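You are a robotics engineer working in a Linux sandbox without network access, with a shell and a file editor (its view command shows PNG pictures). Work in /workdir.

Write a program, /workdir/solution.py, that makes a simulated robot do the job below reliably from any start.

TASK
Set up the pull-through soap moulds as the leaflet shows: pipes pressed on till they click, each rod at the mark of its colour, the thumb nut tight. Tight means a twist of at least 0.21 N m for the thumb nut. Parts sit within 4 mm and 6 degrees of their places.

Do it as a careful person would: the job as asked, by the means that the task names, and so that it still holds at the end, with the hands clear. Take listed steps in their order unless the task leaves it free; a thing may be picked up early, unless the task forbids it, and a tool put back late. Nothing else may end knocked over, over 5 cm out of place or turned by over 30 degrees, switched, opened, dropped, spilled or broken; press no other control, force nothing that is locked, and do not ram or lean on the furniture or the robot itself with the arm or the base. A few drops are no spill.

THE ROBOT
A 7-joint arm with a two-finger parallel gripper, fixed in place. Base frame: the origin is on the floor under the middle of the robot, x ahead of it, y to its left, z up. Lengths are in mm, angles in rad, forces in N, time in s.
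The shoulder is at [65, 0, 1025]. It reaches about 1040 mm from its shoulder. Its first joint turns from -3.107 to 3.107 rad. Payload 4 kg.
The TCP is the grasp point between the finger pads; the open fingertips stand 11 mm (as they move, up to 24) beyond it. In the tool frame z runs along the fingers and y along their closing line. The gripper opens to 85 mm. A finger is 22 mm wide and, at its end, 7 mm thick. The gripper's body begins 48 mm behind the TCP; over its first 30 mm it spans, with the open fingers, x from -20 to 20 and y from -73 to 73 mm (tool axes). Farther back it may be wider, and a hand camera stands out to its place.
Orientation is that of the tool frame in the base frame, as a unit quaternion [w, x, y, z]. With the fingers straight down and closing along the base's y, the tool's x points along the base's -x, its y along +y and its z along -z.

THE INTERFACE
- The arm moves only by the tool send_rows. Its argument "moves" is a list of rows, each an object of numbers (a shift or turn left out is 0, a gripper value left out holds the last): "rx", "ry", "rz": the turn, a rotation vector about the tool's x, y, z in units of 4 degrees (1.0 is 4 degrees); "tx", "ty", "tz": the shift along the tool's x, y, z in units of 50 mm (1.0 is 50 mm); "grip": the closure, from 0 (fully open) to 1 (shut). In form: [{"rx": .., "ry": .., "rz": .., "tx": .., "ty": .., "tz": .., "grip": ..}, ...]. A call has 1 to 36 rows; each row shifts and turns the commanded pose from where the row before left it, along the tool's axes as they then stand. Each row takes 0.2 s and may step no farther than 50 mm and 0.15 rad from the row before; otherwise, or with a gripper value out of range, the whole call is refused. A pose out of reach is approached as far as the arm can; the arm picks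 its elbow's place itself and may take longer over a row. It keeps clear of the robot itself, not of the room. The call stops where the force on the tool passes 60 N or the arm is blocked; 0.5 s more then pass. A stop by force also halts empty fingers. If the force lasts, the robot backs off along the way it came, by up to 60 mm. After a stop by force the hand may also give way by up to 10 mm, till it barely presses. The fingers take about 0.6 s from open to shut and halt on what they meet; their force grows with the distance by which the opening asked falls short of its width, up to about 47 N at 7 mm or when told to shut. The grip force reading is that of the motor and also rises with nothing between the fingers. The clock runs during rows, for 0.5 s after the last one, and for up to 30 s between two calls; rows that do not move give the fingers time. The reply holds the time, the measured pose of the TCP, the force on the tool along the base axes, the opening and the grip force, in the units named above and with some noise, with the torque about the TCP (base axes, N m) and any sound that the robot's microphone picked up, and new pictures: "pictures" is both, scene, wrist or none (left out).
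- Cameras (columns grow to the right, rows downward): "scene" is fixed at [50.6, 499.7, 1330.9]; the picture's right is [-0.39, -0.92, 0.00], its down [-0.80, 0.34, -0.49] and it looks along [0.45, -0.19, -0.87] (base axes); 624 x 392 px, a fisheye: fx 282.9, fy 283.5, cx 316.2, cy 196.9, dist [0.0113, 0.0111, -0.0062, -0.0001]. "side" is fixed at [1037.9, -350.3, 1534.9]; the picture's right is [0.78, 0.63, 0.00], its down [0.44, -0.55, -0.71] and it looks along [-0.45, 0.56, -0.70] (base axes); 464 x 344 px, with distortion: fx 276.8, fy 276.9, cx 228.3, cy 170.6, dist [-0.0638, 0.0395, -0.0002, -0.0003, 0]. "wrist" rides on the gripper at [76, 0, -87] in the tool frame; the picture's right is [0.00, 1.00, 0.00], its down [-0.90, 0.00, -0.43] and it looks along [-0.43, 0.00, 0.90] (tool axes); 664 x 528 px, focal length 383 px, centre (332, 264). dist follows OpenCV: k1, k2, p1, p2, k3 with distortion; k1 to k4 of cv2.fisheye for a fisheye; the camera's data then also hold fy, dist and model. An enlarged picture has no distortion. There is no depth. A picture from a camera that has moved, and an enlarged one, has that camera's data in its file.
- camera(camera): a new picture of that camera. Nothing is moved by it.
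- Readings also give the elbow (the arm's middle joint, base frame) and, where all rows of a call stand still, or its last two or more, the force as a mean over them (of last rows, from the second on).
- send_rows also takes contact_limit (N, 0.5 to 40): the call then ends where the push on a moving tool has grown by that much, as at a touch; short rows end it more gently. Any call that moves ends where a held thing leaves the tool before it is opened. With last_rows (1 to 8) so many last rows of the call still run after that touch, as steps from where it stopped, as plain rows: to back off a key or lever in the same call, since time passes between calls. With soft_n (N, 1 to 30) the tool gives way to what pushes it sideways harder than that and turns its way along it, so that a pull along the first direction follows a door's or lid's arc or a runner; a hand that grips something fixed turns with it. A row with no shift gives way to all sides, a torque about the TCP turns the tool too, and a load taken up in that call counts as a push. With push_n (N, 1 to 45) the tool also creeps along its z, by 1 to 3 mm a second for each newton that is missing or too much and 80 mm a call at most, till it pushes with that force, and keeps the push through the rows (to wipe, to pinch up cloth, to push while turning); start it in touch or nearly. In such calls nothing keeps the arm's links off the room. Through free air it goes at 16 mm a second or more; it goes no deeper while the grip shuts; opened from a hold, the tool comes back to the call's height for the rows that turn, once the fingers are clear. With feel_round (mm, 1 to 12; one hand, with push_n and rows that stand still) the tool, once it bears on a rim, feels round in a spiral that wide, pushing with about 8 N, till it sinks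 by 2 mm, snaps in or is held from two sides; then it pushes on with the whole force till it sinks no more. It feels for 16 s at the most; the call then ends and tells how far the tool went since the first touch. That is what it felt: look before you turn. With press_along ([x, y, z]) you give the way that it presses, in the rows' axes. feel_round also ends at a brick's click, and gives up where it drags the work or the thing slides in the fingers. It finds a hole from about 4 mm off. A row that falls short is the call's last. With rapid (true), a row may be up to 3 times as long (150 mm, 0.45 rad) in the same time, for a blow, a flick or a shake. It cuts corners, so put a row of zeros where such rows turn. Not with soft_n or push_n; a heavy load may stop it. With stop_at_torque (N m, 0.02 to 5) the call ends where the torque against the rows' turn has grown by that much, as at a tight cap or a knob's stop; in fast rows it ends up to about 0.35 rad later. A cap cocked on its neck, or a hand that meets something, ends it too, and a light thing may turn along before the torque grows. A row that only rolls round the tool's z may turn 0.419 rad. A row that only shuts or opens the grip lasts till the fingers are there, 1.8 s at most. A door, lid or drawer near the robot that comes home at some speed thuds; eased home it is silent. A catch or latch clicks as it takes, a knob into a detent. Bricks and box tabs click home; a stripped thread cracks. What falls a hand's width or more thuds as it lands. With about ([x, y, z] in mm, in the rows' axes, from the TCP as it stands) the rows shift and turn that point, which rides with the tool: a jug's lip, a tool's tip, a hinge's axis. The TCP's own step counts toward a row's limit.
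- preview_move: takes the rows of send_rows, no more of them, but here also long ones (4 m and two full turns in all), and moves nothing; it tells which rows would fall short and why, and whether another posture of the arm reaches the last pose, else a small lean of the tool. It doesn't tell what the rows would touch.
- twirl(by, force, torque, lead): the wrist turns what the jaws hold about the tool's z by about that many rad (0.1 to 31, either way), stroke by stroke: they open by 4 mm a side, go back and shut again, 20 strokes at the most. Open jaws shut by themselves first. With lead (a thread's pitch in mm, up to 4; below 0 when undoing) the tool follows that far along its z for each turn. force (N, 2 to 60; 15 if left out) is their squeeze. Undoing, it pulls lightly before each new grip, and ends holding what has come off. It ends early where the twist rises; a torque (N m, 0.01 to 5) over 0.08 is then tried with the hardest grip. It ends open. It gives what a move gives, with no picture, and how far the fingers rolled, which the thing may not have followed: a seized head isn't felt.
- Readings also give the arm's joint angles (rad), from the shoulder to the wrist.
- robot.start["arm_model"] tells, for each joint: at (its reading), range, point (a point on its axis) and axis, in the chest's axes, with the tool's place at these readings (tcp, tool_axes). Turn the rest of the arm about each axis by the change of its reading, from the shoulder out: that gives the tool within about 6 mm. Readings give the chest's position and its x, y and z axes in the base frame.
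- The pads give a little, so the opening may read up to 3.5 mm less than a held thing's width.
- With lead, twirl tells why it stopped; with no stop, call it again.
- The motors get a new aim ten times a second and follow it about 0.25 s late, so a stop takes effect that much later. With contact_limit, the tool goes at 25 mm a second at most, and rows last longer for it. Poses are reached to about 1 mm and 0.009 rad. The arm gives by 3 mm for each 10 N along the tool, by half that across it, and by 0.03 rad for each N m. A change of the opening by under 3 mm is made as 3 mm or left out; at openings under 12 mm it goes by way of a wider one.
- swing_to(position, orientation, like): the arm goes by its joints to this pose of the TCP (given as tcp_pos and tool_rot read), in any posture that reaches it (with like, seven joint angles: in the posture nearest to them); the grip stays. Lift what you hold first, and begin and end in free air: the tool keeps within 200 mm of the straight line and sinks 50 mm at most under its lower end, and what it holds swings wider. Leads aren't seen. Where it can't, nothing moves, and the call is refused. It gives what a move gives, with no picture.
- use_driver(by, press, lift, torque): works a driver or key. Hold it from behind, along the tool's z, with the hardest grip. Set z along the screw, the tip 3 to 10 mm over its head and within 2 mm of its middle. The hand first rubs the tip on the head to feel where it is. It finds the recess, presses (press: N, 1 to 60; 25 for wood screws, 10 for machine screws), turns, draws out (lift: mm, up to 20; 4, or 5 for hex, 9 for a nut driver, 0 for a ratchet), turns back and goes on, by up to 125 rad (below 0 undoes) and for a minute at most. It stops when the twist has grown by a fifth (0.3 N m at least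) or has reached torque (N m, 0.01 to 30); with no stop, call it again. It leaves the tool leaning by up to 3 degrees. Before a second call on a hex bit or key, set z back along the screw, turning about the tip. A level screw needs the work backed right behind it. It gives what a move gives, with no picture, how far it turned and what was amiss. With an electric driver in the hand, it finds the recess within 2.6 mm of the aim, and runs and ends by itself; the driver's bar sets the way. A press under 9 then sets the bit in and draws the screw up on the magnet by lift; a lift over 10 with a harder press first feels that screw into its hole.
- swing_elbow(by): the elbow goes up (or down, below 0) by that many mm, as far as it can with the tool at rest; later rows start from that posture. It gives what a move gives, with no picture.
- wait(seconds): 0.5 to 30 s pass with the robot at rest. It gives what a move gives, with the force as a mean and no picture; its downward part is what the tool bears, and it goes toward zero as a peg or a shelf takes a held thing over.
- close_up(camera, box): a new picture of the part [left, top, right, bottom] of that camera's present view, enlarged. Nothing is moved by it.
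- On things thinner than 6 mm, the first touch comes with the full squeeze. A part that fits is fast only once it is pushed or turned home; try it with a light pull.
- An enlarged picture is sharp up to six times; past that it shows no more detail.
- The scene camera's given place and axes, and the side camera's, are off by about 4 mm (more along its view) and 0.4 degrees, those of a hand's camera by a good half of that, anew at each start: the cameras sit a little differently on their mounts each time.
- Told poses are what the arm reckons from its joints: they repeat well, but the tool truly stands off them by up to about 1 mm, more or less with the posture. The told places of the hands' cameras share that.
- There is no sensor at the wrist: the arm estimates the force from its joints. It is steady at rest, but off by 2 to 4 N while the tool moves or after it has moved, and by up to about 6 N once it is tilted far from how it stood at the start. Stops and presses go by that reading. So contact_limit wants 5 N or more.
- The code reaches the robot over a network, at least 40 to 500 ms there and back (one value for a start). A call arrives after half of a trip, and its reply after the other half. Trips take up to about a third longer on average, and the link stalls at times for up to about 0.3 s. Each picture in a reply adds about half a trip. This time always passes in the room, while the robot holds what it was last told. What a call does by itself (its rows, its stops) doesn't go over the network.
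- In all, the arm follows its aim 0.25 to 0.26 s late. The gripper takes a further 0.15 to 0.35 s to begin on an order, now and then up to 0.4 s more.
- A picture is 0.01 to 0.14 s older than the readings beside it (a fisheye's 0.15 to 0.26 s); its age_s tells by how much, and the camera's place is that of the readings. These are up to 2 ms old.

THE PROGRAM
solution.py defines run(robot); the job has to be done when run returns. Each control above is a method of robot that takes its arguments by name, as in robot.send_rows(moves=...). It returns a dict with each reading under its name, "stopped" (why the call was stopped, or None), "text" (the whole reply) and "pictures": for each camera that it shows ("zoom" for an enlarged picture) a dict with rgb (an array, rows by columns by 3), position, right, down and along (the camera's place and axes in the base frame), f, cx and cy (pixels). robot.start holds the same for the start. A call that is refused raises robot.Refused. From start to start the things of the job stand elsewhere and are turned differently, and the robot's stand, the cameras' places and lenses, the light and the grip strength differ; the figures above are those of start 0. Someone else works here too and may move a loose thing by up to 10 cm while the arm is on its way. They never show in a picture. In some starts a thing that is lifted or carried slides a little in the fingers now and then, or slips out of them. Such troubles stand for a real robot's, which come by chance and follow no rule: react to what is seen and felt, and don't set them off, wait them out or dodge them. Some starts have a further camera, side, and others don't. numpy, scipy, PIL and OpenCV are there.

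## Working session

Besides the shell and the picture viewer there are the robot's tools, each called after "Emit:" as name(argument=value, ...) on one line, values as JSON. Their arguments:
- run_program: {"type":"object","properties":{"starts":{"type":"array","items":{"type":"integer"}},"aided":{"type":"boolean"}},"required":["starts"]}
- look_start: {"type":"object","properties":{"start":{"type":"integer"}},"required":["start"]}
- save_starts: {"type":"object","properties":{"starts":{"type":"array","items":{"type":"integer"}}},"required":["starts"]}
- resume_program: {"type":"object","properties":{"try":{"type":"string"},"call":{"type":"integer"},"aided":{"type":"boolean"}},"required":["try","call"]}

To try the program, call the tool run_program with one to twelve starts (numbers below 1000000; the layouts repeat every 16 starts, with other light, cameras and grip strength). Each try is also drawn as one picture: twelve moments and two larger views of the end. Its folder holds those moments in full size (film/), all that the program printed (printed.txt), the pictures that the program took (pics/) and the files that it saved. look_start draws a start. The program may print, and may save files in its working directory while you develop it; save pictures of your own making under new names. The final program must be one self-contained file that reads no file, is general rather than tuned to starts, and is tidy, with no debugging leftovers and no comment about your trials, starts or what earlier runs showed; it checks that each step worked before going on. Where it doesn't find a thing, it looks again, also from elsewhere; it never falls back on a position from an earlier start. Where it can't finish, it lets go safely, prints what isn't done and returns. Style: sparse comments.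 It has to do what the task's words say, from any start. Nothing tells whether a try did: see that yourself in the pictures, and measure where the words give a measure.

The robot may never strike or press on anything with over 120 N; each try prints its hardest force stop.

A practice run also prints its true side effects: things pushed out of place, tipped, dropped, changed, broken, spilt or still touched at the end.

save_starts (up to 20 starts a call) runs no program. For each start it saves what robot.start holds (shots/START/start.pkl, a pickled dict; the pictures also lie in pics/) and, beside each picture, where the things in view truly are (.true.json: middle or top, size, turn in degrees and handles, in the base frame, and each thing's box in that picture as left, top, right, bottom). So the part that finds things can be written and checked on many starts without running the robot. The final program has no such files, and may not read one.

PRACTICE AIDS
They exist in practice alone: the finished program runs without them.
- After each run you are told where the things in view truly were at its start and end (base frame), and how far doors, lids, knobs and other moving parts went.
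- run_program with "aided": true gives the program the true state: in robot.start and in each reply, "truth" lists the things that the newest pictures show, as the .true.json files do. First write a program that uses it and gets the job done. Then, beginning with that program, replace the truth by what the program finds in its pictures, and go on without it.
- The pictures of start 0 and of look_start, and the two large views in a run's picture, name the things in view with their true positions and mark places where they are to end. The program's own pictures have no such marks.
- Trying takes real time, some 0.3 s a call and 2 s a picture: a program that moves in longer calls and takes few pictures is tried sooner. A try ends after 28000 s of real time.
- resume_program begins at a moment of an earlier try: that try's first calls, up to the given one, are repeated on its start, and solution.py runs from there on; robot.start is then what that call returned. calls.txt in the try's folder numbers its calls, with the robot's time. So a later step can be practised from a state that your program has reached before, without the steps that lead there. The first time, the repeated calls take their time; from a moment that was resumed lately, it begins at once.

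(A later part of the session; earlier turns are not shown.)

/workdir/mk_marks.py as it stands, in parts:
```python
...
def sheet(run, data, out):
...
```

Emit:
run_program(starts=[163,164,165,166,167,168,169,170,171,172,173,176])

```text
start 163: the program ran to its end; ended at 1060 s after 491 calls; force stops 0; side effects: none; picture: runs/052_start163/film.png
truly, at the start (base frame, mm): column stand middle [407.0, 455.0, 832.0], turned -68.0 degrees; pipe bung middle [201.0, 394.0, 755.0], turned -126.0 degrees; pipe bung middle [292.0, 650.0, 760.0], turned 20.0 degrees; pipe bung middle [198.0, 835.0, 755.0], turned -103.0 degrees; pink pull rod middle [687.0, 251.0, 822.0], turned 175.0 degrees; green pull rod middle [613.0, 301.0, 822.0], turned -124.0 degrees; brown pull rod middle [711.0, 159.0, 822.0], turned -74.0 degrees; three-armed yoke middle [561.0, 146.0, 764.0], turned -49.0 degrees; clear pipe middle [50.0, 486.0, 776.0], turned 50.0 degrees; clear pipe middle [97.0, 635.0, 808.0], turned -49.0 degrees; clear pipe middle [166.0, 696.0, 808.0], turned -49.0 degrees; thumb nut middle [636.0, 92.0, 758.0], turned -49.0 degrees; pull rod board middle [602.0, 162.0, 749.0], turned -49.0 degrees
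truly, at the end (base frame, mm): column stand middle [407.0, 455.0, 832.0], turned -68.0 degrees; pipe bung middle [461.0, 477.0, 773.0], turned -134.0 degrees; pipe bung middle [398.0, 398.0, 773.0], turned -148.0 degrees; pipe bung middle [360.0, 490.0, 773.0], turned -89.0 degrees; pink pull rod middle [460.0, 477.0, 863.0], turned -166.0 degrees; green pull rod middle [361.0, 491.0, 862.0], turned -92.0 degrees; brown pull rod middle [399.0, 397.0, 862.0], turned -36.0 degrees; three-armed yoke middle [425.0, 463.0, 902.0], turned -68.0 degrees; clear pipe middle [398.0, 398.0, 836.0], turned 148.0 degrees; clear pipe middle [461.0, 477.0, 836.0], turned -94.0 degrees; clear pipe middle [360.0, 490.0, 836.0], turned -115.0 degrees; thumb nut middle [407.0, 455.0, 918.0], turned -25.0 degrees; pull-through mould leaflet middle [646.0, 629.0, 873.0], turned -49.0 degrees
the bung is not where it was
the fingers met something at the bung
the fingers met something at the bung
the pipe is not where it was
Done: pipes clicked on, rods at their marks, yoke on, thumb nut tight.

start 164: the program ran to its end; ended at 1251 s after 537 calls; force stops 0; side effects: none; picture: runs/052_start164/film.png
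truly, at the start (base frame, mm): column stand middle [496.0, -33.0, 832.0], turned -86.0 degrees; pipe bung middle [277.0, -27.0, 755.0], turned 24.0 degrees; pipe bung middle [350.0, 159.0, 755.0], turned -123.0 degrees; pipe bung middle [504.0, 138.0, 755.0], turned 66.0 degrees; pink pull rod middle [496.0, -354.0, 822.0], turned -85.0 degrees; green pull rod middle [485.0, -128.0, 769.0], turned 5.0 degrees; brown pull rod middle [515.0, -441.0, 822.0], turned -123.0 degrees; three-armed yoke middle [355.0, -351.0, 764.0], turned -85.0 degrees; clear pipe middle [282.0, 345.0, 776.0], turned 88.0 degrees; clear pipe middle [410.0, 338.0, 808.0], turned -97.0 degrees; clear pipe middle [511.0, 312.0, 776.0], turned 103.0 degrees; thumb nut middle [421.0, -508.0, 750.0], turned 116.0 degrees; pull-through mould leaflet middle [754.0, -57.0, 873.0], turned -94.0 degrees
truly, at the end (base frame, mm): column stand middle [496.0, -33.0, 832.0], turned -86.0 degrees; pipe bung middle [470.0, -85.0, 773.0], turned 10.0 degrees; pipe bung middle [464.0, 15.0, 773.0], turned -87.0 degrees; pipe bung middle [553.0, -28.0, 773.0], turned -11.0 degrees; pink pull rod middle [553.0, -28.0, 862.0], turned -58.0 degrees; green pull rod middle [465.0, 14.0, 862.0], turned 129.0 degrees; brown pull rod middle [470.0, -85.0, 862.0], turned -84.0 degrees; three-armed yoke middle [515.0, -32.0, 902.0], turned -86.0 degrees; clear pipe middle [470.0, -85.0, 836.0], turned -88.0 degrees; clear pipe middle [553.0, -28.0, 836.0], turned -146.0 degrees; clear pipe middle [464.0, 15.0, 836.0], turned -173.0 degrees; thumb nut middle [496.0, -33.0, 918.0], turned 150.0 degrees; pull-through mould leaflet middle [754.0, -57.0, 873.0], turned -94.0 degrees
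the bung is not where it was
the pipe has slipped out of the fingers
the place for the pipe is not free
Done: pipes clicked on, rods at their marks, yoke on, thumb nut tight.

start 165: the program ran to its end; ended at 1208 s after 531 calls; force stops 0; side effects: none; picture: runs/052_start165/film.png
truly, at the start (base frame, mm): column stand middle [435.0, 446.0, 832.0], turned -47.0 degrees; pipe bung middle [364.0, 278.0, 755.0], turned 76.0 degrees; pipe bung middle [72.0, 595.0, 763.0], turned -45.0 degrees; pipe bung middle [13.0, 519.0, 755.0], turned -70.0 degrees; pink pull rod middle [678.0, 187.0, 822.0], turned 116.0 degrees; green pull rod middle [540.0, 395.0, 770.0], turned 44.0 degrees; brown pull rod middle [834.0, 74.0, 755.0], turned -134.0 degrees; three-armed yoke middle [561.0, 135.0, 764.0], turned -49.0 degrees; clear pipe middle [193.0, 450.0, 768.0], turned -27.0 degrees; clear pipe middle [121.0, 651.0, 808.0], turned -45.0 degrees; clear pipe middle [186.0, 716.0, 808.0], turned -45.0 degrees; thumb nut middle [669.0, 72.0, 758.0], turned 153.0 degrees; pipe board middle [156.0, 616.0, 744.0], turned -45.0 degrees
truly, at the end (base frame, mm): column stand middle [435.0, 446.0, 832.0], turned -47.0 degrees; pipe bung middle [447.0, 389.0, 773.0], turned 90.0 degrees; pipe bung middle [478.0, 485.0, 773.0], turned -147.0 degrees; pipe bung middle [380.0, 463.0, 773.0], turned -44.0 degrees; pink pull rod middle [478.0, 483.0, 862.0], turned 149.0 degrees; green pull rod middle [380.0, 463.0, 862.0], turned -53.0 degrees; brown pull rod middle [447.0, 390.0, 862.0], turned -134.0 degrees; three-armed yoke middle [449.0, 458.0, 902.0], turned -48.0 degrees; clear pipe middle [447.0, 389.0, 836.0], turned -41.0 degrees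; clear pipe middle [478.0, 485.0, 836.0], turned -74.0 degrees; clear pipe middle [380.0, 463.0, 836.0], turned -95.0 degrees; thumb nut middle [435.0, 446.0, 918.0], turned 172.0 degrees; pull-through mould leaflet middle [651.0, 645.0, 873.0], turned -28.0 degrees
the green rod has slipped out of the fingers
the bung lies otherwise than it seemed
Done: pipes clicked on, rods at their marks, yoke on, thumb nut tight.

start 166: the program ran to its end; ended at 1308 s after 525 calls; force stops 0; side effects: none; picture: runs/052_start166/film.png
truly, at the start (base frame, mm): column stand middle [393.0, 472.0, 832.0], turned 133.0 degrees; pipe bung middle [-50.0, 751.0, 755.0], turned 54.0 degrees; pipe bung middle [322.0, 305.0, 755.0], turned -40.0 degrees; pipe bung middle [353.0, 668.0, 755.0], turned 142.0 degrees; pink pull rod middle [638.0, 293.0, 822.0], turned -180.0 degrees; green pull rod middle [510.0, 367.0, 814.0], turned 135.0 degrees; brown pull rod middle [703.0, 253.0, 822.0], turned -124.0 degrees; three-armed yoke middle [513.0, 202.0, 764.0], turned -45.0 degrees; clear pipe middle [60.0, 569.0, 776.0], turned 99.0 degrees; clear pipe middle [86.0, 687.0, 808.0], turned -45.0 degrees; clear pipe middle [163.0, 842.0, 768.0], turned -125.0 degrees; thumb nut middle [658.0, 145.0, 750.0], turned -154.0 degrees; pipe board middle [121.0, 651.0, 744.0], turned -45.0 degrees
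truly, at the end (base frame, mm): column stand middle [393.0, 472.0, 832.0], turned 133.0 degrees; pipe bung middle [448.0, 455.0, 773.0], turned -143.0 degrees; pipe bung middle [351.0, 432.0, 773.0], turned 87.0 degrees; pipe bung middle [381.0, 528.0, 773.0], turned 139.0 degrees; pink pull rod middle [351.0, 433.0, 862.0], turned -144.0 degrees; green pull rod middle [448.0, 455.0, 862.0], turned 143.0 degrees; brown pull rod middle [380.0, 528.0, 862.0], turned -91.0 degrees; three-armed yoke middle [389.0, 491.0, 902.0], turned 13.0 degrees; clear pipe middle [351.0, 432.0, 836.0], turned -34.0 degrees; clear pipe middle [381.0, 528.0, 836.0], turned -69.0 degrees; clear pipe middle [448.0, 455.0, 836.0], turned 58.0 degrees; thumb nut middle [393.0, 472.0, 918.0], turned -71.0 degrees; pull-through mould leaflet middle [553.0, 696.0, 873.0], turned -42.0 degrees
the fingers missed the bung
the bung is not where it was
the bung lies otherwise than it seemed
the pipe lies otherwise than it seemed
Done: pipes clicked on, rods at their marks, yoke on, thumb nut tight.

start 167: the program ran to its end; ended at 1747 s after 698 calls; force stops 1, the hardest at 60 N; side effects: none; picture: runs/052_start167/film.png
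truly, at the start (base frame, mm): column stand middle [548.0, 0.0, 832.0], turned -149.0 degrees; pipe bung middle [350.0, 122.0, 755.0], turned -21.0 degrees; pipe bung middle [568.0, 471.0, 755.0], turned -108.0 degrees; pipe bung middle [430.0, 472.0, 755.0], turned -33.0 degrees; pink pull rod middle [574.0, -352.0, 822.0], turned 27.0 degrees; green pull rod middle [575.0, -235.0, 822.0], turned -82.0 degrees; brown pull rod middle [587.0, -539.0, 755.0], turned -137.0 degrees; three-armed yoke middle [443.0, -314.0, 764.0], turned -82.0 degrees; clear pipe middle [452.0, 214.0, 776.0], turned -156.0 degrees; clear pipe middle [496.0, 325.0, 808.0], turned -90.0 degrees; clear pipe middle [627.0, 371.0, 776.0], turned -105.0 degrees; thumb nut middle [383.0, -444.0, 758.0], turned -3.0 degrees; pull rod board middle [486.0, -323.0, 749.0], turned -82.0 degrees
truly, at the end (base frame, mm): column stand middle [548.0, 0.0, 832.0], turned -149.0 degrees; pipe bung middle [578.0, -50.0, 773.0], turned -61.0 degrees; pipe bung middle [576.0, 50.0, 773.0], turned -132.0 degrees; pipe bung middle [490.0, -2.0, 773.0], turned 52.0 degrees; pink pull rod middle [579.0, -50.0, 862.0], turned 53.0 degrees; green pull rod middle [576.0, 50.0, 862.0], turned -50.0 degrees; brown pull rod middle [490.0, -1.0, 862.0], turned -45.0 degrees; three-armed yoke middle [558.0, 16.0, 902.0], turned -29.0 degrees; clear pipe middle [578.0, -50.0, 836.0], turned -147.0 degrees; clear pipe middle [576.0, 50.0, 836.0], turned -108.0 degrees; clear pipe middle [490.0, -2.0, 836.0], turned 94.0 degrees; thumb nut middle [548.0, 0.0, 918.0], turned 44.0 degrees; pull-through mould leaflet middle [863.0, -20.0, 873.0], turned -105.0 degrees
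the fingers missed the bung
the fingers missed the bung
the bung would not go in
the fingers missed the bung
the fingers missed the bung
the fingers missed the bung
the fingers missed the bung
the fingers missed the bung
the fingers missed the bung
the fingers missed the bung
the fingers missed the bung
the fingers missed the bung
the fingers missed the bung
the fingers missed the brown rod
the fingers missed the brown rod
the brown rod is not where it was
Done: pipes clicked on, rods at their marks, yoke on, thumb nut tight.

start 168: the program ran to its end; ended at 940 s after 471 calls; force stops 0; side effects: none; picture: runs/052_start168/film.png
truly, at the start (base frame, mm): column stand middle [530.0, -106.0, 832.0], turned -7.0 degrees; pipe bung middle [441.0, 157.0, 763.0], turned 36.0 degrees; pipe bung middle [529.0, 385.0, 755.0], turned -50.0 degrees; pipe bung middle [310.0, -11.0, 755.0], turned -146.0 degrees; pink pull rod middle [579.0, -394.0, 822.0], turned -114.0 degrees; green pull rod middle [549.0, -305.0, 822.0], turned -91.0 degrees; brown pull rod middle [538.0, -471.0, 822.0], turned -79.0 degrees; three-armed yoke middle [407.0, -363.0, 764.0], turned -91.0 degrees; clear pipe middle [374.0, 357.0, 774.0], turned 28.0 degrees; clear pipe middle [437.0, 287.0, 808.0], turned -94.0 degrees; clear pipe middle [559.0, 172.0, 776.0], turned 37.0 degrees; thumb nut middle [398.0, -508.0, 753.0], turned -173.0 degrees; pipe board middle [434.0, 237.0, 744.0], turned -94.0 degrees
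truly, at the end (base frame, mm): column stand middle [530.0, -106.0, 832.0], turned -7.0 degrees; pipe bung middle [476.0, -128.0, 773.0], turned -94.0 degrees; pipe bung middle [536.0, -48.0, 773.0], turned -47.0 degrees; pipe bung middle [576.0, -140.0, 773.0], turned 133.0 degrees; pink pull rod middle [537.0, -48.0, 862.0], turned -84.0 degrees; green pull rod middle [477.0, -128.0, 862.0], turned -83.0 degrees; brown pull rod middle [576.0, -140.0, 862.0], turned -51.0 degrees; three-armed yoke middle [546.0, -118.0, 902.0], turned -126.0 degrees; clear pipe middle [576.0, -140.0, 836.0], turned 72.0 degrees; clear pipe middle [536.0, -48.0, 836.0], turned -95.0 degrees; clear pipe middle [476.0, -128.0, 836.0], turned 63.0 degrees; thumb nut middle [530.0, -106.0, 918.0], turned -60.0 degrees; pull-through mould leaflet middle [764.0, -124.0, 873.0], turned -91.0 degrees
the pipe is not where it was
Done: pipes clicked on, rods at their marks, yoke on, thumb nut tight.

start 169: the program ran to its end; ended at 1370 s after 629 calls; force stops 0; side effects: none; picture: runs/052_start169/film.png
truly, at the start (base frame, mm): column stand middle [525.0, 17.0, 832.0], turned 111.0 degrees; pipe bung middle [320.0, 78.0, 755.0], turned 142.0 degrees; pipe bung middle [314.0, -37.0, 755.0], turned 147.0 degrees; pipe bung middle [598.0, 450.0, 755.0], turned 29.0 degrees; pink pull rod middle [677.0, -331.0, 814.0], turned -80.0 degrees; green pull rod middle [545.0, -106.0, 770.0], turned -7.0 degrees; brown pull rod middle [543.0, -538.0, 755.0], turned 143.0 degrees; three-armed yoke middle [396.0, -310.0, 764.0], turned -90.0 degrees; clear pipe middle [277.0, 357.0, 768.0], turned 80.0 degrees; clear pipe middle [408.0, 326.0, 776.0], turned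 -154.0 degrees; clear pipe middle [545.0, 234.0, 776.0], turned 178.0 degrees; thumb nut middle [417.0, -400.0, 758.0], turned -90.0 degrees; pipe board middle [446.0, 275.0, 744.0], turned -90.0 degrees
truly, at the end (base frame, mm): column stand middle [525.0, 17.0, 832.0], turned 111.0 degrees; pipe bung middle [471.0, -3.0, 773.0], turned 14.0 degrees; pipe bung middle [534.0, 74.0, 773.0], turned -174.0 degrees; pipe bung middle [569.0, -20.0, 773.0], turned 0.0 degrees; pink pull rod middle [470.0, -2.0, 862.0], turned -55.0 degrees; green pull rod middle [569.0, -18.0, 862.0], turned -76.0 degrees; brown pull rod middle [536.0, 74.0, 862.0], turned -110.0 degrees; three-armed yoke middle [540.0, 6.0, 902.0], turned -129.0 degrees; clear pipe middle [569.0, -20.0, 836.0], turned -99.0 degrees; clear pipe middle [471.0, -3.0, 836.0], turned -114.0 degrees; clear pipe middle [534.0, 74.0, 836.0], turned -131.0 degrees; thumb nut middle [525.0, 17.0, 918.0], turned -60.0 degrees; pull-through mould leaflet middle [815.0, -57.0, 873.0], turned -83.0 degrees; pipe board middle [446.0, 275.0, 744.0], turned -90.0 degrees
the bung lies otherwise than it seemed
the brown rod is not where it was
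the brown rod is not where it was
Done: pipes clicked on, rods at their marks, yoke on, thumb nut tight.

start 170: the program ran to its end; ended at 926 s after 404 calls; force stops 0; side effects: none; picture: runs/052_start170/film.png
truly, at the start (base frame, mm): column stand middle [445.0, 360.0, 832.0], turned -140.0 degrees; pipe bung middle [306.0, 210.0, 755.0], turned 38.0 degrees; pipe bung middle [-29.0, 587.0, 755.0], turned 150.0 degrees; pipe bung middle [15.0, 666.0, 755.0], turned -30.0 degrees; pink pull rod middle [769.0, 285.0, 814.0], turned 34.0 degrees; green pull rod middle [585.0, 240.0, 822.0], turned 170.0 degrees; brown pull rod middle [742.0, 118.0, 822.0], turned -130.0 degrees; three-armed yoke middle [552.0, 83.0, 764.0], turned -43.0 degrees; clear pipe middle [180.0, 389.0, 773.0], turned 16.0 degrees; clear pipe middle [121.0, 581.0, 808.0], turned -45.0 degrees; clear pipe middle [202.0, 570.0, 775.0], turned -140.0 degrees; thumb nut middle [690.0, 5.0, 750.0], turned 65.0 degrees; pipe board middle [156.0, 545.0, 744.0], turned -45.0 degrees
truly, at the end (base frame, mm): column stand middle [445.0, 360.0, 832.0], turned -140.0 degrees; pipe bung middle [388.0, 349.0, 773.0], turned 145.0 degrees; pipe bung middle [465.0, 413.0, 773.0], turned 73.0 degrees; pipe bung middle [482.0, 315.0, 773.0], turned -126.0 degrees; pink pull rod middle [483.0, 316.0, 862.0], turned 46.0 degrees; green pull rod middle [465.0, 414.0, 862.0], turned -169.0 degrees; brown pull rod middle [388.0, 350.0, 862.0], turned -98.0 degrees; three-armed yoke middle [452.0, 378.0, 902.0], turned -20.0 degrees; clear pipe middle [388.0, 349.0, 836.0], turned -83.0 degrees; clear pipe middle [465.0, 413.0, 836.0], turned -87.0 degrees; clear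 pipe middle [482.0, 315.0, 836.0], turned 144.0 degrees; thumb nut middle [445.0, 360.0, 918.0], turned 113.0 degrees; pull-through mould leaflet middle [597.0, 615.0, 873.0], turned -60.0 degrees
Done: pipes clicked on, rods at their marks, yoke on, thumb nut tight.

start 171: the program ran to its end; ended at 1112 s after 522 calls; force stops 0; side effects: none; picture: runs/052_start171/film.png
truly, at the start (base frame, mm): column stand middle [410.0, 371.0, 832.0], turned 34.0 degrees; pipe bung middle [321.0, 215.0, 755.0], turned 134.0 degrees; pipe bung middle [177.0, 331.0, 755.0], turned -96.0 degrees; pipe bung middle [192.0, 611.0, 763.0], turned 115.0 degrees; pink pull rod middle [753.0, 359.0, 814.0], turned 4.0 degrees; green pull rod middle [480.0, 313.0, 770.0], turned -128.0 degrees; brown pull rod middle [797.0, 17.0, 755.0], turned -143.0 degrees; three-armed yoke middle [531.0, 94.0, 764.0], turned -46.0 degrees; clear pipe middle [100.0, 459.0, 776.0], turned -57.0 degrees; clear pipe middle [111.0, 571.0, 808.0], turned -47.0 degrees; clear pipe middle [131.0, 684.0, 773.0], turned 39.0 degrees; thumb nut middle [642.0, -50.0, 750.0], turned 158.0 degrees; pull rod board middle [570.0, 111.0, 749.0], turned -46.0 degrees
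truly, at the end (base frame, mm): column stand middle [410.0, 371.0, 832.0], turned 34.0 degrees; pipe bung middle [384.0, 318.0, 773.0], turned 33.0 degrees; pipe bung middle [378.0, 418.0, 773.0], turned -82.0 degrees; pipe bung middle [468.0, 375.0, 773.0], turned 175.0 degrees; pink pull rod middle [378.0, 420.0, 862.0], turned 32.0 degrees; green pull rod middle [384.0, 319.0, 862.0], turned -119.0 degrees; brown pull rod middle [469.0, 376.0, 862.0], turned -65.0 degrees; three-armed yoke middle [430.0, 372.0, 902.0], turned -86.0 degrees; clear pipe middle [378.0, 418.0, 836.0], turned -31.0 degrees; clear pipe middle [468.0, 375.0, 836.0], turned -87.0 degrees; clear pipe middle [384.0, 318.0, 836.0], turned -74.0 degrees; thumb nut middle [410.0, 371.0, 918.0], turned -166.0 degrees; pull-through mould leaflet middle [598.0, 621.0, 873.0], turned -31.0 degrees
the brown rod is not where it was
Done: pipes clicked on, rods at their marks, yoke on, thumb nut tight.

start 172: the program ran to its end; ended at 1069 s after 422 calls; force stops 0; side effects: none; picture: runs/052_start172/film.png
truly, at the start (base frame, mm): column stand middle [505.0, 320.0, 832.0], turned -153.0 degrees; pipe bung middle [374.0, 139.0, 755.0], turned -94.0 degrees; pipe bung middle [263.0, 286.0, 755.0], turned -155.0 degrees; pipe bung middle [430.0, 543.0, 755.0], turned 91.0 degrees; pink pull rod middle [712.0, 132.0, 822.0], turned -42.0 degrees; green pull rod middle [639.0, 172.0, 822.0], turned -174.0 degrees; brown pull rod middle [796.0, 93.0, 822.0], turned 143.0 degrees; three-armed yoke middle [607.0, 38.0, 764.0], turned -42.0 degrees; clear pipe middle [28.0, 556.0, 768.0], turned -36.0 degrees; clear pipe middle [192.0, 510.0, 808.0], turned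 -45.0 degrees; clear pipe middle [291.0, 573.0, 776.0], turned -68.0 degrees; thumb nut middle [768.0, -26.0, 750.0], turned 138.0 degrees; pull rod board middle [645.0, 58.0, 749.0], turned -42.0 degrees
truly, at the end (base frame, mm): column stand middle [505.0, 320.0, 832.0], turned -153.0 degrees; pipe bung middle [532.0, 268.0, 773.0], turned -140.0 degrees; pipe bung middle [536.0, 368.0, 773.0], turned 169.0 degrees; pipe bung middle [447.0, 322.0, 773.0], turned 174.0 degrees; pink pull rod middle [531.0, 268.0, 862.0], turned -23.0 degrees; green pull rod middle [535.0, 368.0, 862.0], turned -156.0 degrees; brown pull rod middle [447.0, 321.0, 862.0], turned 177.0 degrees; three-armed yoke middle [515.0, 336.0, 902.0], turned -32.0 degrees; clear pipe middle [532.0, 268.0, 836.0], turned -40.0 degrees; clear pipe middle [536.0, 368.0, 836.0], turned -81.0 degrees; clear pipe middle [447.0, 322.0, 836.0], turned -151.0 degrees; thumb nut middle [505.0, 320.0, 918.0], turned 100.0 degrees; pull-through mould leaflet middle [697.0, 519.0, 873.0], turned -43.0 degrees
Done: pipes clicked on, rods at their marks, yoke on, thumb nut tight.

start 173: the program ran to its end; ended at 981 s after 432 calls; force stops 0; side effects: none; picture: runs/052_start173/film.png
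truly, at the start (base frame, mm): column stand middle [454.0, 16.0, 832.0], turned -167.0 degrees; pipe bung middle [371.0, 197.0, 759.0], turned 92.0 degrees; pipe bung middle [279.0, 486.0, 755.0], turned -108.0 degrees; pipe bung middle [273.0, 156.0, 755.0], turned -69.0 degrees; pink pull rod middle [476.0, -329.0, 822.0], turned 140.0 degrees; green pull rod middle [531.0, -152.0, 814.0], turned -93.0 degrees; brown pull rod middle [443.0, -446.0, 822.0], turned -4.0 degrees; three-armed yoke middle [346.0, -306.0, 764.0], turned -101.0 degrees; clear pipe middle [326.0, 280.0, 776.0], turned -169.0 degrees; clear pipe middle [396.0, 375.0, 808.0], turned -90.0 degrees; clear pipe middle [650.0, 355.0, 768.0], turned -150.0 degrees; thumb nut middle [350.0, -398.0, 758.0], turned -101.0 degrees; pull rod board middle [384.0, -328.0, 749.0], turned -101.0 degrees
truly, at the end (base frame, mm): column stand middle [454.0, 16.0, 832.0], turned -167.0 degrees; pipe bung middle [398.0, 32.0, 773.0], turned -125.0 degrees; pipe bung middle [496.0, 56.0, 773.0], turned -176.0 degrees; pipe bung middle [467.0, -41.0, 773.0], turned -107.0 degrees; pink pull rod middle [468.0, -40.0, 862.0], turned 179.0 degrees; green pull rod middle [496.0, 55.0, 862.0], turned -82.0 degrees; brown pull rod middle [398.0, 32.0, 862.0], turned 48.0 degrees; three-armed yoke middle [468.0, 28.0, 902.0], turned -46.0 degrees; clear pipe middle [467.0, -41.0, 836.0], turned 145.0 degrees; clear pipe middle [496.0, 56.0, 836.0], turned -132.0 degrees; clear pipe middle [398.0, 32.0, 836.0], turned 152.0 degrees; thumb nut middle [454.0, 16.0, 918.0], turned -57.0 degrees; pull-through mould leaflet middle [762.0, 52.0, 873.0], turned -88.0 degrees
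Done: pipes clicked on, rods at their marks, yoke on, thumb nut tight.

start 176: the program ran to its end; ended at 1060 s after 508 calls; force stops 0; side effects: none; picture: runs/052_start176/film.png
truly, at the start (base frame, mm): column stand middle [515.0, 408.0, 832.0], turned -45.0 degrees; pipe bung middle [315.0, 345.0, 755.0], turned -38.0 degrees; pipe bung middle [386.0, 508.0, 755.0], turned 9.0 degrees; pipe bung middle [79.0, 642.0, 755.0], turned 13.0 degrees; pink pull rod middle [737.0, 154.0, 822.0], turned -50.0 degrees; green pull rod middle [693.0, 341.0, 814.0], turned 148.0 degrees; brown pull rod middle [860.0, -28.0, 755.0], turned -138.0 degrees; three-armed yoke middle [619.0, 74.0, 764.0], turned -50.0 degrees; clear pipe middle [212.0, 477.0, 776.0], turned 83.0 degrees; clear pipe middle [192.0, 580.0, 808.0], turned -45.0 degrees; clear pipe middle [292.0, 644.0, 776.0], turned -169.0 degrees; thumb nut middle [693.0, 19.0, 758.0], turned -50.0 degrees; pull rod board middle [660.0, 89.0, 749.0], turned -50.0 degrees
truly, at the end (base frame, mm): column stand middle [515.0, 408.0, 832.0], turned -45.0 degrees; pipe bung middle [529.0, 352.0, 773.0], turned -121.0 degrees; pipe bung middle [556.0, 449.0, 773.0], turned 40.0 degrees; pipe bung middle [458.0, 423.0, 773.0], turned -41.0 degrees; pink pull rod middle [556.0, 449.0, 862.0], turned -24.0 degrees; green pull rod middle [457.0, 424.0, 862.0], turned 172.0 degrees; brown pull rod middle [529.0, 352.0, 862.0], turned 4.0 degrees; three-armed yoke middle [528.0, 422.0, 902.0], turned -45.0 degrees; clear pipe middle [529.0, 352.0, 836.0], turned 63.0 degrees; clear pipe middle [556.0, 449.0, 836.0], turned -90.0 degrees; clear pipe middle [458.0, 423.0, 836.0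], turned -91.0 degrees; thumb nut middle [515.0, 408.0, 918.0], turned -34.0 degrees; pull-through mould leaflet middle [722.0, 561.0, 873.0], turned -36.0 degrees
the pipe is not where it was
Done: pipes clicked on, rods at their marks, yoke on, thumb nut tight.
```

```bash
cd /workdir; cmp solution.py sol_052.py && echo same; wc -l solution.py; cat mk_marks.py | head -60; ls runs | tail -14
```

```text
same
1888 solution.py
import json,glob,cv2,numpy as np,sys
def sheet(run, data, out):
    tiles=[]
    for s,(stand,pink,green,brown) in data.items():
        zs=sorted(glob.glob(f'runs/{run}_start{s}/pics/*zoom.json'))[:6]
        z=min(zs,key=lambda f: json.load(open(f))['along'][2])
        c=json.load(open(z)); im=cv2.imread(z[:-4]+'png')
        R=np.array([c['right'],c['down'],c['along']])
        def px(p):
            l=R@(np.array(p,float)-c['position']); return (l[:2]/l[2]*c['f']+(c['cx'],c['cy']))
        for p,t,col in ((pink,'P',(180,80,255)),(green,'G',(0,170,0)),(brown,'B',(20,60,110))):
            q=tuple(px((*p,760)).astype(int)); cv2.circle(im,q,24,col,-1); cv2.putText(im,t,(q[0]-11,q[1]+11),0,1.1,(255,255,255),3)
        m=px((*stand,764)); r=np.linalg.norm(px((stand[0]+135,stand[1],764))-m)*1.1
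        M=np.array([[150/r,0,150-m[0]*150/r],[0,150/r,150-m[1]*150/r]])
        t=cv2.warpAffine(im,M,(300,300),flags=cv2.INTER_AREA); cv2.putText(t,str(s),(4,22),0,0.8,(0,0,255),2); tiles.append(t)
    while len(tiles)%4: tiles.append(np.zeros_like(tiles[0]))
    cv2.imwrite(out,np.vstack([np.hstack(tiles[k:k+4]) for k in range(0,len(tiles),4)]))
if __name__=='__main__':
    sheet('036',{
139:((410,371),(378,420),(385,319),(468,375)),140:((505,320),(531,268),(535,368),(448,322)),
141:((454,16),(467,-41),(496,56),(399,31)),142:((470,-96),(460,-39),(426,-134),(523,-116)),
143:((523,-93),(575,-117),(518,-36),(475,-127)),144:((515,408),(556,448),(459,423),(529,353)),
145:((490,79),(548,71),(469,133),(456,33)),146:((546,70),(605,69),(519,121),(517,21)),
147:((407,455),(460,477),(361,491),(398,398)),148:((496,-33),(554,-28),(463,15),(470,-84)),
149:((435,446),(478,484),(380,463),(448,389)),150:((393,472),(352,432),(449,455),(380,528))},'v/marks036.png')
051_start138
051_start160
052_start163
052_start164
052_start165
052_start166
052_start167
052_start168
052_start169
052_start170
052_start171
052_start172
052_start173
052_start176
```

```bash
cd /workdir; cat runs/052_start167/printed.txt | head -80; wc -l runs/052_start167/calls.txt; ls runs/052_start167/pics | wc -l
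```

```text
the fingers missed the bung
the fingers missed the bung
the bung would not go in
the fingers missed the bung
the fingers missed the bung
the fingers missed the bung
the fingers missed the bung
the fingers missed the bung
the fingers missed the bung
the fingers missed the bung
the fingers missed the bung
the fingers missed the bung
the fingers missed the bung
the fingers missed the brown rod
the fingers missed the brown rod
the brown rod is not where it was
Done: pipes clicked on, rods at their marks, yoke on, thumb nut tight.
698 runs/052_start167/calls.txt
366
```

```bash
cd /workdir; python3 -c "
import mk_marks
mk_marks.sheet('052', {163:((407,455),(460,477),(361,491),(399,397)), 164:((496,-33),(553,-28),(465,14),(470,-85)), 165:((435,446),(478,483),(380,463),(447,390)), 166:((393,472),(351,433),(448,455),(380,528)), 167:((548,0),(579,-50),(576,50),(490,-1)), 168:((530,-106),(537,-48),(477,-128),(576,-140)), 169:((525,17),(470,-2),(569,-18),(536,74)), 170:((445,360),(483,316),(465,414),(388,350)), 171:((410,371),(378,420),(384,319),(469,376)), 172:((505,320),(531,268),(535,368),(447,321)), 173:((454,16),(468,-40),(496,55),(398,32)), 176:((515,408),(556,449),(457,424),(529,352))}, 'v/marks052.png')"; cat src/f_job.py
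```

```text
# ---------------------------------------------------------------- the job

SLOTS = [(kind, socket) for kind, (out, *_) in SEATS.items() for socket in range(3 if out else 1)]
THREAD = 8.0
TIGHTEN = 0.4


class Job:
    def __init__(self, robot):
        self.room = Room()
        self.arm = Arm(robot, self.room)
        self.eyes = Eyes(self.arm)
        self.planner = Planner(self.room)
        self.tight = False

    def undone(self):
        return [slot for slot in SLOTS if not any(t.fitted == slot for t in self.room.parts)]

    def seat(self, kind, socket):
        out, up, _ = SEATS[kind]
        return self.room.stand.frame @ spin("z", THIRDS[socket]) @ shift(out, 0, up)

    def loose(self):
        return [t for t in self.room.parts if not (t.fitted or t.lost or t is self.arm.held)]

    def uncovered(self):
        """The fitted parts that nothing has been put on yet."""
        fitted = [t for t in self.room.parts if t.fitted]
        return [t for t in fitted if not any(
            SLOTS.index(o.fitted) > SLOTS.index(t.fitted) and (o.fitted[1] == t.fitted[1] or not SEATS[o.kind][0])
            for o in fitted)]

    def on_stand(self, thing):
        return norm((thing.cloud() - self.room.stand.middle)[:, :2], axis=1).min() < 100

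    # Taking and setting down

    def approach(self, tool):
        """Goes to the pose, and looks on the way down whether anything has been moved."""
        self.arm.hover(tool)
        self.eyes.review([self.room.stand, *self.loose(), *self.uncovered()])
        self.arm.go(tool)

    def close_on(self, thing, tool, in_hand):
        arm = self.arm
        width = width_in(thing.kind, in_hand)
        thing.failures += 1
        arm.grip(FULL_OPEN if width > 30 else 60)
        self.approach(tool @ shift(z=-BACK_OFF))
        self.eyes.confirm(thing)
        stance = self.planner.stance(thing, frames_of(thing.kind, thing.frame), in_hand, near=tool, spare=0)
        if not stance or norm((stance[1] - tool)[:3, :3]) > 0.45:
            raise Trouble(f"the {thing.name} lies otherwise than it seemed")
        tool = stance[1]
        arm.grip(width + PLAY)
        arm.go(tool @ shift(z=-BACK_OFF + 20))
        if not arm.line(tool, 5, contact_limit=7):
            if norm((arm.tool - tool)[:3, 3]) > 4:
                self.back_off()
                raise Trouble(f"the fingers met something at the {thing.name}")
            arm.line(arm.tool @ shift(z=-1))
        arm.grip(0)
        if not max(width - 4, 1) < arm.opening < width + 2.5:
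            self.let_go(width)
            raise Trouble(f"the fingers missed the {thing.name}")
        arm.held, arm.in_hand = thing, in_hand

    def pick(self, thing, tool, in_hand):
        arm = self.arm
        self.close_on(thing, tool, in_hand)
        low = arm.aim
        if not arm.line(shift(z=30) @ low, 5, contact_limit=20) and arm.tool[2, 3] < low[2, 3] + 15:
            arm.line(low, 5)
            self.let_go()
            raise Trouble(f"the {thing.name} is held fast")
        self.check_hold()
        thing.failures = 0

    def check_hold(self):
        thing = self.arm.held
        if not self.eyes.in_fingers():
            self.put_away()
            raise Trouble(f"the {thing.name} could not be made out in the hand")

    def line_up(self, goal, height):
        """Brings the held thing to that height over the goal; the arm's own error is mended in part."""
        arm, thing = self.arm, self.arm.held
        want = shift(z=height) @ nearest_like(thing.kind, goal, thing.frame)
        tool = want @ inv(arm.in_hand)
        if norm((want - thing.frame)[:3, :3]) > 0.07 and not self.planner.stance(
                thing, [shift(z=-height) @ want], arm.in_hand, height, near=tool, spare=0):
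            raise Trouble(f"the {thing.name} sits askew in the hand")
        arm.line(blend(tool, want @ inv(thing.frame) @ arm.aim, 0.4), 3)

    def height_over(self, goal):
        return (self.arm.tool @ self.arm.in_hand)[2, 3] - goal[2, 3]

    def lower(self, goal, to, step):
        """Lowers the held thing till it is that high over the goal or touches; gives its height."""
        self.arm.line(shift(z=to - self.height_over(goal)) @ self.arm.aim, step, contact_limit=6)
        return self.height_over(goal)

    def back_off(self):
        self.arm.line(self.arm.aim @ shift(z=-BACK_OFF), 12)

    def let_go(self, width=None):
        arm = self.arm
        arm.held = None
        arm.grip((width or arm.opening + 0.5) + PLAY)
        self.back_off()

    def set_down(self):
        """Stands the held thing on free wood, or lays it there if the hold doesn't allow that."""
        arm, thing, room = self.arm, self.arm.held, self.room
        rest = (self.planner.at_rest(thing, arm.in_hand, lying=False, spare=0)
                or self.planner.at_rest(thing, arm.in_hand, lying=True, spare=0))
        if not rest:
            return self.put_away()
        goal, tool = rest
        self.approach(shift(z=30) @ tool)
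        for height in (15, 6):
            self.check_hold()
            self.line_up(goal, height)
        if self.lower(goal, -4, 1.0) > 4:
            room.bare = room.bare[norm((room.bare - thing.middle)[:, :2], axis=1) > 30]
            arm.line(shift(z=30) @ arm.aim, 6)
            raise Trouble(f"the place for the {thing.name} is not free")
        self.let_go()
        settled = thing.at(nearest_like(thing.kind, goal, thing.frame))
        thing.frame = shift(*(thing.middle - settled.middle)[:2]) @ settled.frame
        self.eyes.confirm(thing)

    def put_away(self):
        """Lowers the held thing by touch alone onto free wood, however it sits in the hand, and lets go."""
        arm, thing, room = self.arm, self.arm.held, self.room
        for place in room.free_places(SPANS[thing.kind] + 12, thing) + room.free_places(45, thing):
            turn = spin("z", bearing(place) - bearing(thing.middle))
            tool = pose((turn @ arm.aim)[:3, :3], place + turn[:3, :3] @ (arm.aim[:3, 3] - thing.middle))
            tool = shift(z=50 - room.headroom(tool, arm.opening, arm.load)) @ tool
            with contextlib.suppress(NoWay):
                arm.hover(tool)
                arm.go(tool)
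                break
        arm.line(shift(z=3 - room.headroom(arm.aim, arm.opening)) @ arm.aim, 5, contact_limit=6)
        thing.lost = True
        self.let_go()

    def drag(self, thing, tool, way):
        """Rolls or slides the thing a little way under the shut fingertips."""
        arm, over = self.arm, shift(z=8) @ tool
        thing.failures += 1
        arm.grip(0)
        self.approach(over @ shift(z=-BACK_OFF))
        if arm.line(over, 5, contact_limit=7):
            if not arm.line(shift(z=-12) @ tool, 2, contact_limit=6):
                arm.line(shift(z=-3) @ arm.aim)
            arm.line(shift(*DRAG * way) @ arm.aim, 5, contact_limit=25)
            self.rise(12)
        thing.lost = True
        self.back_off()
        arm.grip(FULL_OPEN)

    # Fitting

    def insert(self, slot, tool):
        arm, thing = self.arm, self.arm.held
        entry = SEATS[thing.kind][2]
        self.approach(shift(z=entry + 25) @ tool)
        self.eyes.confirm(self.room.stand)
        seat = self.seat(*slot)
        for height in (entry + 10, entry + 3):
            self.check_hold()
            self.line_up(seat, height)
        arm.heard = ""
        if thing.kind == "pipe" and not thing.clicked:
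            self.sink(seat, entry, 6)
            self.press()
        else:
            self.sink(seat, entry, THREAD + 2 if thing.kind == "nut" else 2.5)
        self.finish(slot)

    def finish(self, slot):
        thing = self.arm.held
        if thing.kind == "nut":
            self.screw(self.seat(*slot))
        self.let_go(WIDTHS[thing.kind])
        self.check_seat(thing, slot)

    def sink(self, seat, entry, enough):
        """Lowers the held thing into its seat, feeling round wherever it is held up."""
        arm = self.arm
        if self.lower(seat, entry - 9, 1.0) < entry - 7 and entry > 8:
            self.lower(seat, -4, 4.0)
        for _ in range(3):
            if self.height_over(seat) < enough:
                return
            arm.push(9, 0.4, feel_round=3)
            if self.height_over(seat) > enough:
                self.lower(seat, -4, 3.0)
            else:
                arm.ease()
        if self.height_over(seat) > enough + 1.5:
            arm.line(shift(z=entry + 20 - self.height_over(seat)) @ arm.aim, 8)
            raise Trouble(f"the {arm.held.name} would not go in")

    def press(self):
        """Presses the pipe on, harder and harder till it clicks."""
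        arm, pipe, start = self.arm, self.arm.held, self.arm.aim

        def straighten():
            arm.line(shift(z=arm.tool[2, 3] - start[2, 3]) @ start, 3)

        for force in (20, 28, 35, 41, 45, 45, None):
            if force:
                arm.push(force)
            else:
                arm.line(shift(z=-16) @ arm.aim, 1.5)
            straighten()
            pipe.clicked = "snap" in arm.heard or "click" in arm.heard
            if pipe.clicked:
                break
        arm.ease()
        straighten()

    def screw(self, seat):
        """Runs the nut down and tightens it, till the twist is there twice over."""
        arm = self.arm
        height = min(self.height_over(seat), THREAD)
        home = pose(arm.aim[:3, :3], seat[:3, 3] + UP * inv(hold("nut", *HOLDS["nut"][0])[0])[2, 3])
        arm.held, self.tight = None, False
        for _ in range(8):
            stopped = arm.twirl(12, TIGHTEN)
            height -= arm.reply.get("fingers rolled", 0) * PITCH / (2 * np.pi)
            if stopped and height > THREAD - 3:
                arm.twirl(-5, TIGHTEN)
                height = min(height + 1, THREAD)
            elif stopped and arm.twirl(2, TIGHTEN):
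                self.tight = True
                return
            if arm.opening < WIDTHS["nut"] + 5:
                arm.grip(WIDTHS["nut"] + PLAY)
            arm.line(shift(z=max(height - 1, 0)) @ home, 3, contact_limit=8)

    def check_seat(self, thing, slot):
        """One close picture will do if it agrees; else views from all round decide."""
        eyes, seat = self.eyes, self.seat(*slot)
        placed = nearest_like(thing.kind, seat, thing.frame)
        for thorough in (False, True):
            views = eyes.look_round(apply(seat, UP * 30), 380) if thorough else [eyes.look()]
            seen = views and eyes.recognise(thing, placed, views, FLAT)
            if seen:
                off, sight = seen.middle - thing.at(placed).middle, unit(seen.middle - views[0].camera[:3, 3])
                doubt = 0 if thorough else sight * np.clip(off @ sight, -2.5, 2.5)
                if norm(off - doubt) < (3.5 if thorough else 2.5) and tilt(seen.frame) < 5:
                    thing.frame, thing.lost = placed, False
                    return self.accept(thing, slot)
        thing.frame, thing.lost = (seen.frame, False) if seen else (thing.frame, True)
        raise Trouble(f"the {thing.name} is not seated")

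    def accept(self, thing, slot):
        if thing.kind == "pipe" and not thing.clicked:
            raise Trouble("the pipe has not clicked")
        if thing.kind == "nut" and not self.tight:
            raise Trouble("the nut is not tight")
        thing.fitted = slot

    # Deciding what to do next

    def seek_lost(self, wanted):
        """Finds again what has been moved or dropped; a part may well have fallen into a seat."""
        room = self.room
        for thing in (room.stand, *room.parts):
            if thing.lost and thing.fitted:
                slot, thing.fitted, thing.steady = thing.fitted, (), True
                self.check_seat(thing, slot)
                return True
            needed = thing is room.stand or thing in wanted and all(t.lost for t in wanted)
            if thing.lost and (needed or not thing.sought):
                seats = [self.seat(*slot) for slot in SLOTS if slot[0] == thing.kind]
                self.eyes.seek(thing, seats if self.on_stand(thing) else [], needed)
                if thing.lost and needed:
                    raise GivenUp(f"the {thing.name} is nowhere in sight")
                return True

    def doubt(self, slot):
        """Has the missing parts, and those that the slot rests on, looked for again."""
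        for thing in self.uncovered():
            thing.lost |= thing.fitted[1] == slot[1] or not SEATS[slot[0]][0]
        for thing in self.room.parts:
            thing.sought = thing.steady = False

    def sits_in(self, thing, slot, higher=0.0):
        off = thing.middle - thing.at(self.seat(*slot)).middle
        return norm(off - UP * np.clip(off[2], 0, higher)) < 3.5 and tilt(thing.frame) < 5

    def take_one_of(self, things, seat):
        """Takes one of the things, or else makes room for that."""
        planner = self.planner
        for thing in things:
            grasp = (thing.failures % 6 < 5 or self.on_stand(thing)) and planner.grasp(thing, seat)
            if grasp:
                return self.pick(thing, *grasp)
        for thing in things:
            blocker = thing.failures < 5 and planner.blocker(thing, seat, self.loose())
            if blocker:
                return self.pick(blocker, *planner.grasp(blocker, None))
            drag = not self.on_stand(thing) and planner.drag(thing)
            if drag:
                return self.drag(thing, *drag)
        things[0].lost = True
        things[0].failures += 1
        raise Trouble(f"there is no room to take the {things[0].name}")

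    def advance(self, slot):
        """Takes the next step towards having that part in place."""
        arm, (kind, socket) = self.arm, slot
        colour = self.eyes.marks[socket] if kind == "rod" else ""
        wanted = [t for t in self.room.parts if (t.kind, t.colour) == (kind, colour) and not t.fitted]
        if self.seek_lost(wanted):
            return
        seat = self.seat(*slot)
        strays = [t for t in self.loose() if self.on_stand(t) and t not in wanted and t.failures < 6]
        if arm.held:
            stance = arm.held in wanted and not strays and self.planner.at_seat(arm.held, seat, arm.in_hand, 0)
            return self.insert(slot, stance[1]) if stance else self.set_down()
        if strays:
            return self.take_one_of(strays, None)
        wanted = [t for t in wanted if not t.lost]
        for thing in wanted:
            if self.sits_in(thing, slot) and (kind in ("bung", "rod", "yoke") or thing.clicked):
                return self.accept(thing, slot)
            grasp = kind == "nut" and self.sits_in(thing, slot, THREAD) and self.planner.grasp(thing, seat)
            if grasp:
                self.close_on(thing, *grasp)
                return self.finish(slot)
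        wanted.sort(key=lambda t: (not self.on_stand(t), t.failures // 3, abs(t.frame[2, 2]) < 0.9))
        self.take_one_of(wanted, seat)

    def begin(self):
        self.rise(1130 - self.arm.aim[2, 3])
        for _ in range(3):
            try:
                return self.eyes.survey()
            except Trouble as trouble:
                print(trouble)
        raise GivenUp("the bench could not be surveyed")

    def do(self):
        self.begin()
        steps = dict.fromkeys(SLOTS, 0)
        while self.undone():
            slot = self.undone()[0]
            steps[slot] += 1
            if steps[slot] > 40:
                raise GivenUp(f"the {slot[0]} could not be fitted")
            if steps[slot] % 12 == 0:
                self.doubt(slot)
            try:
                self.advance(slot)
            except Slipped as trouble:
                print(trouble)
                self.rise(60)
                self.arm.grip(FULL_OPEN)
            except (Trouble, self.arm.robot.Refused) as trouble:
                print(trouble)

    def rise(self, by):
        self.arm.line(within_reach(shift(z=by) @ self.arm.aim), 15)

    def withdraw(self):
        for _ in range(3):
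            with contextlib.suppress(Trouble, self.arm.robot.Refused):
                if self.arm.held:
                    self.put_away()
        self.arm.held = None
        self.rise(80)
        self.arm.grip(FULL_OPEN)


def run(robot):
    job = Job(robot)
    try:
        job.do()
        print("Done: pipes clicked on, rods at their marks, yoke on, thumb nut tight.")
    except Exception as reason:
        print(f"Stopped: {reason}. Not done:", ", ".join(kind for kind, _ in job.undone()))
    finally:
        job.withdraw()
```

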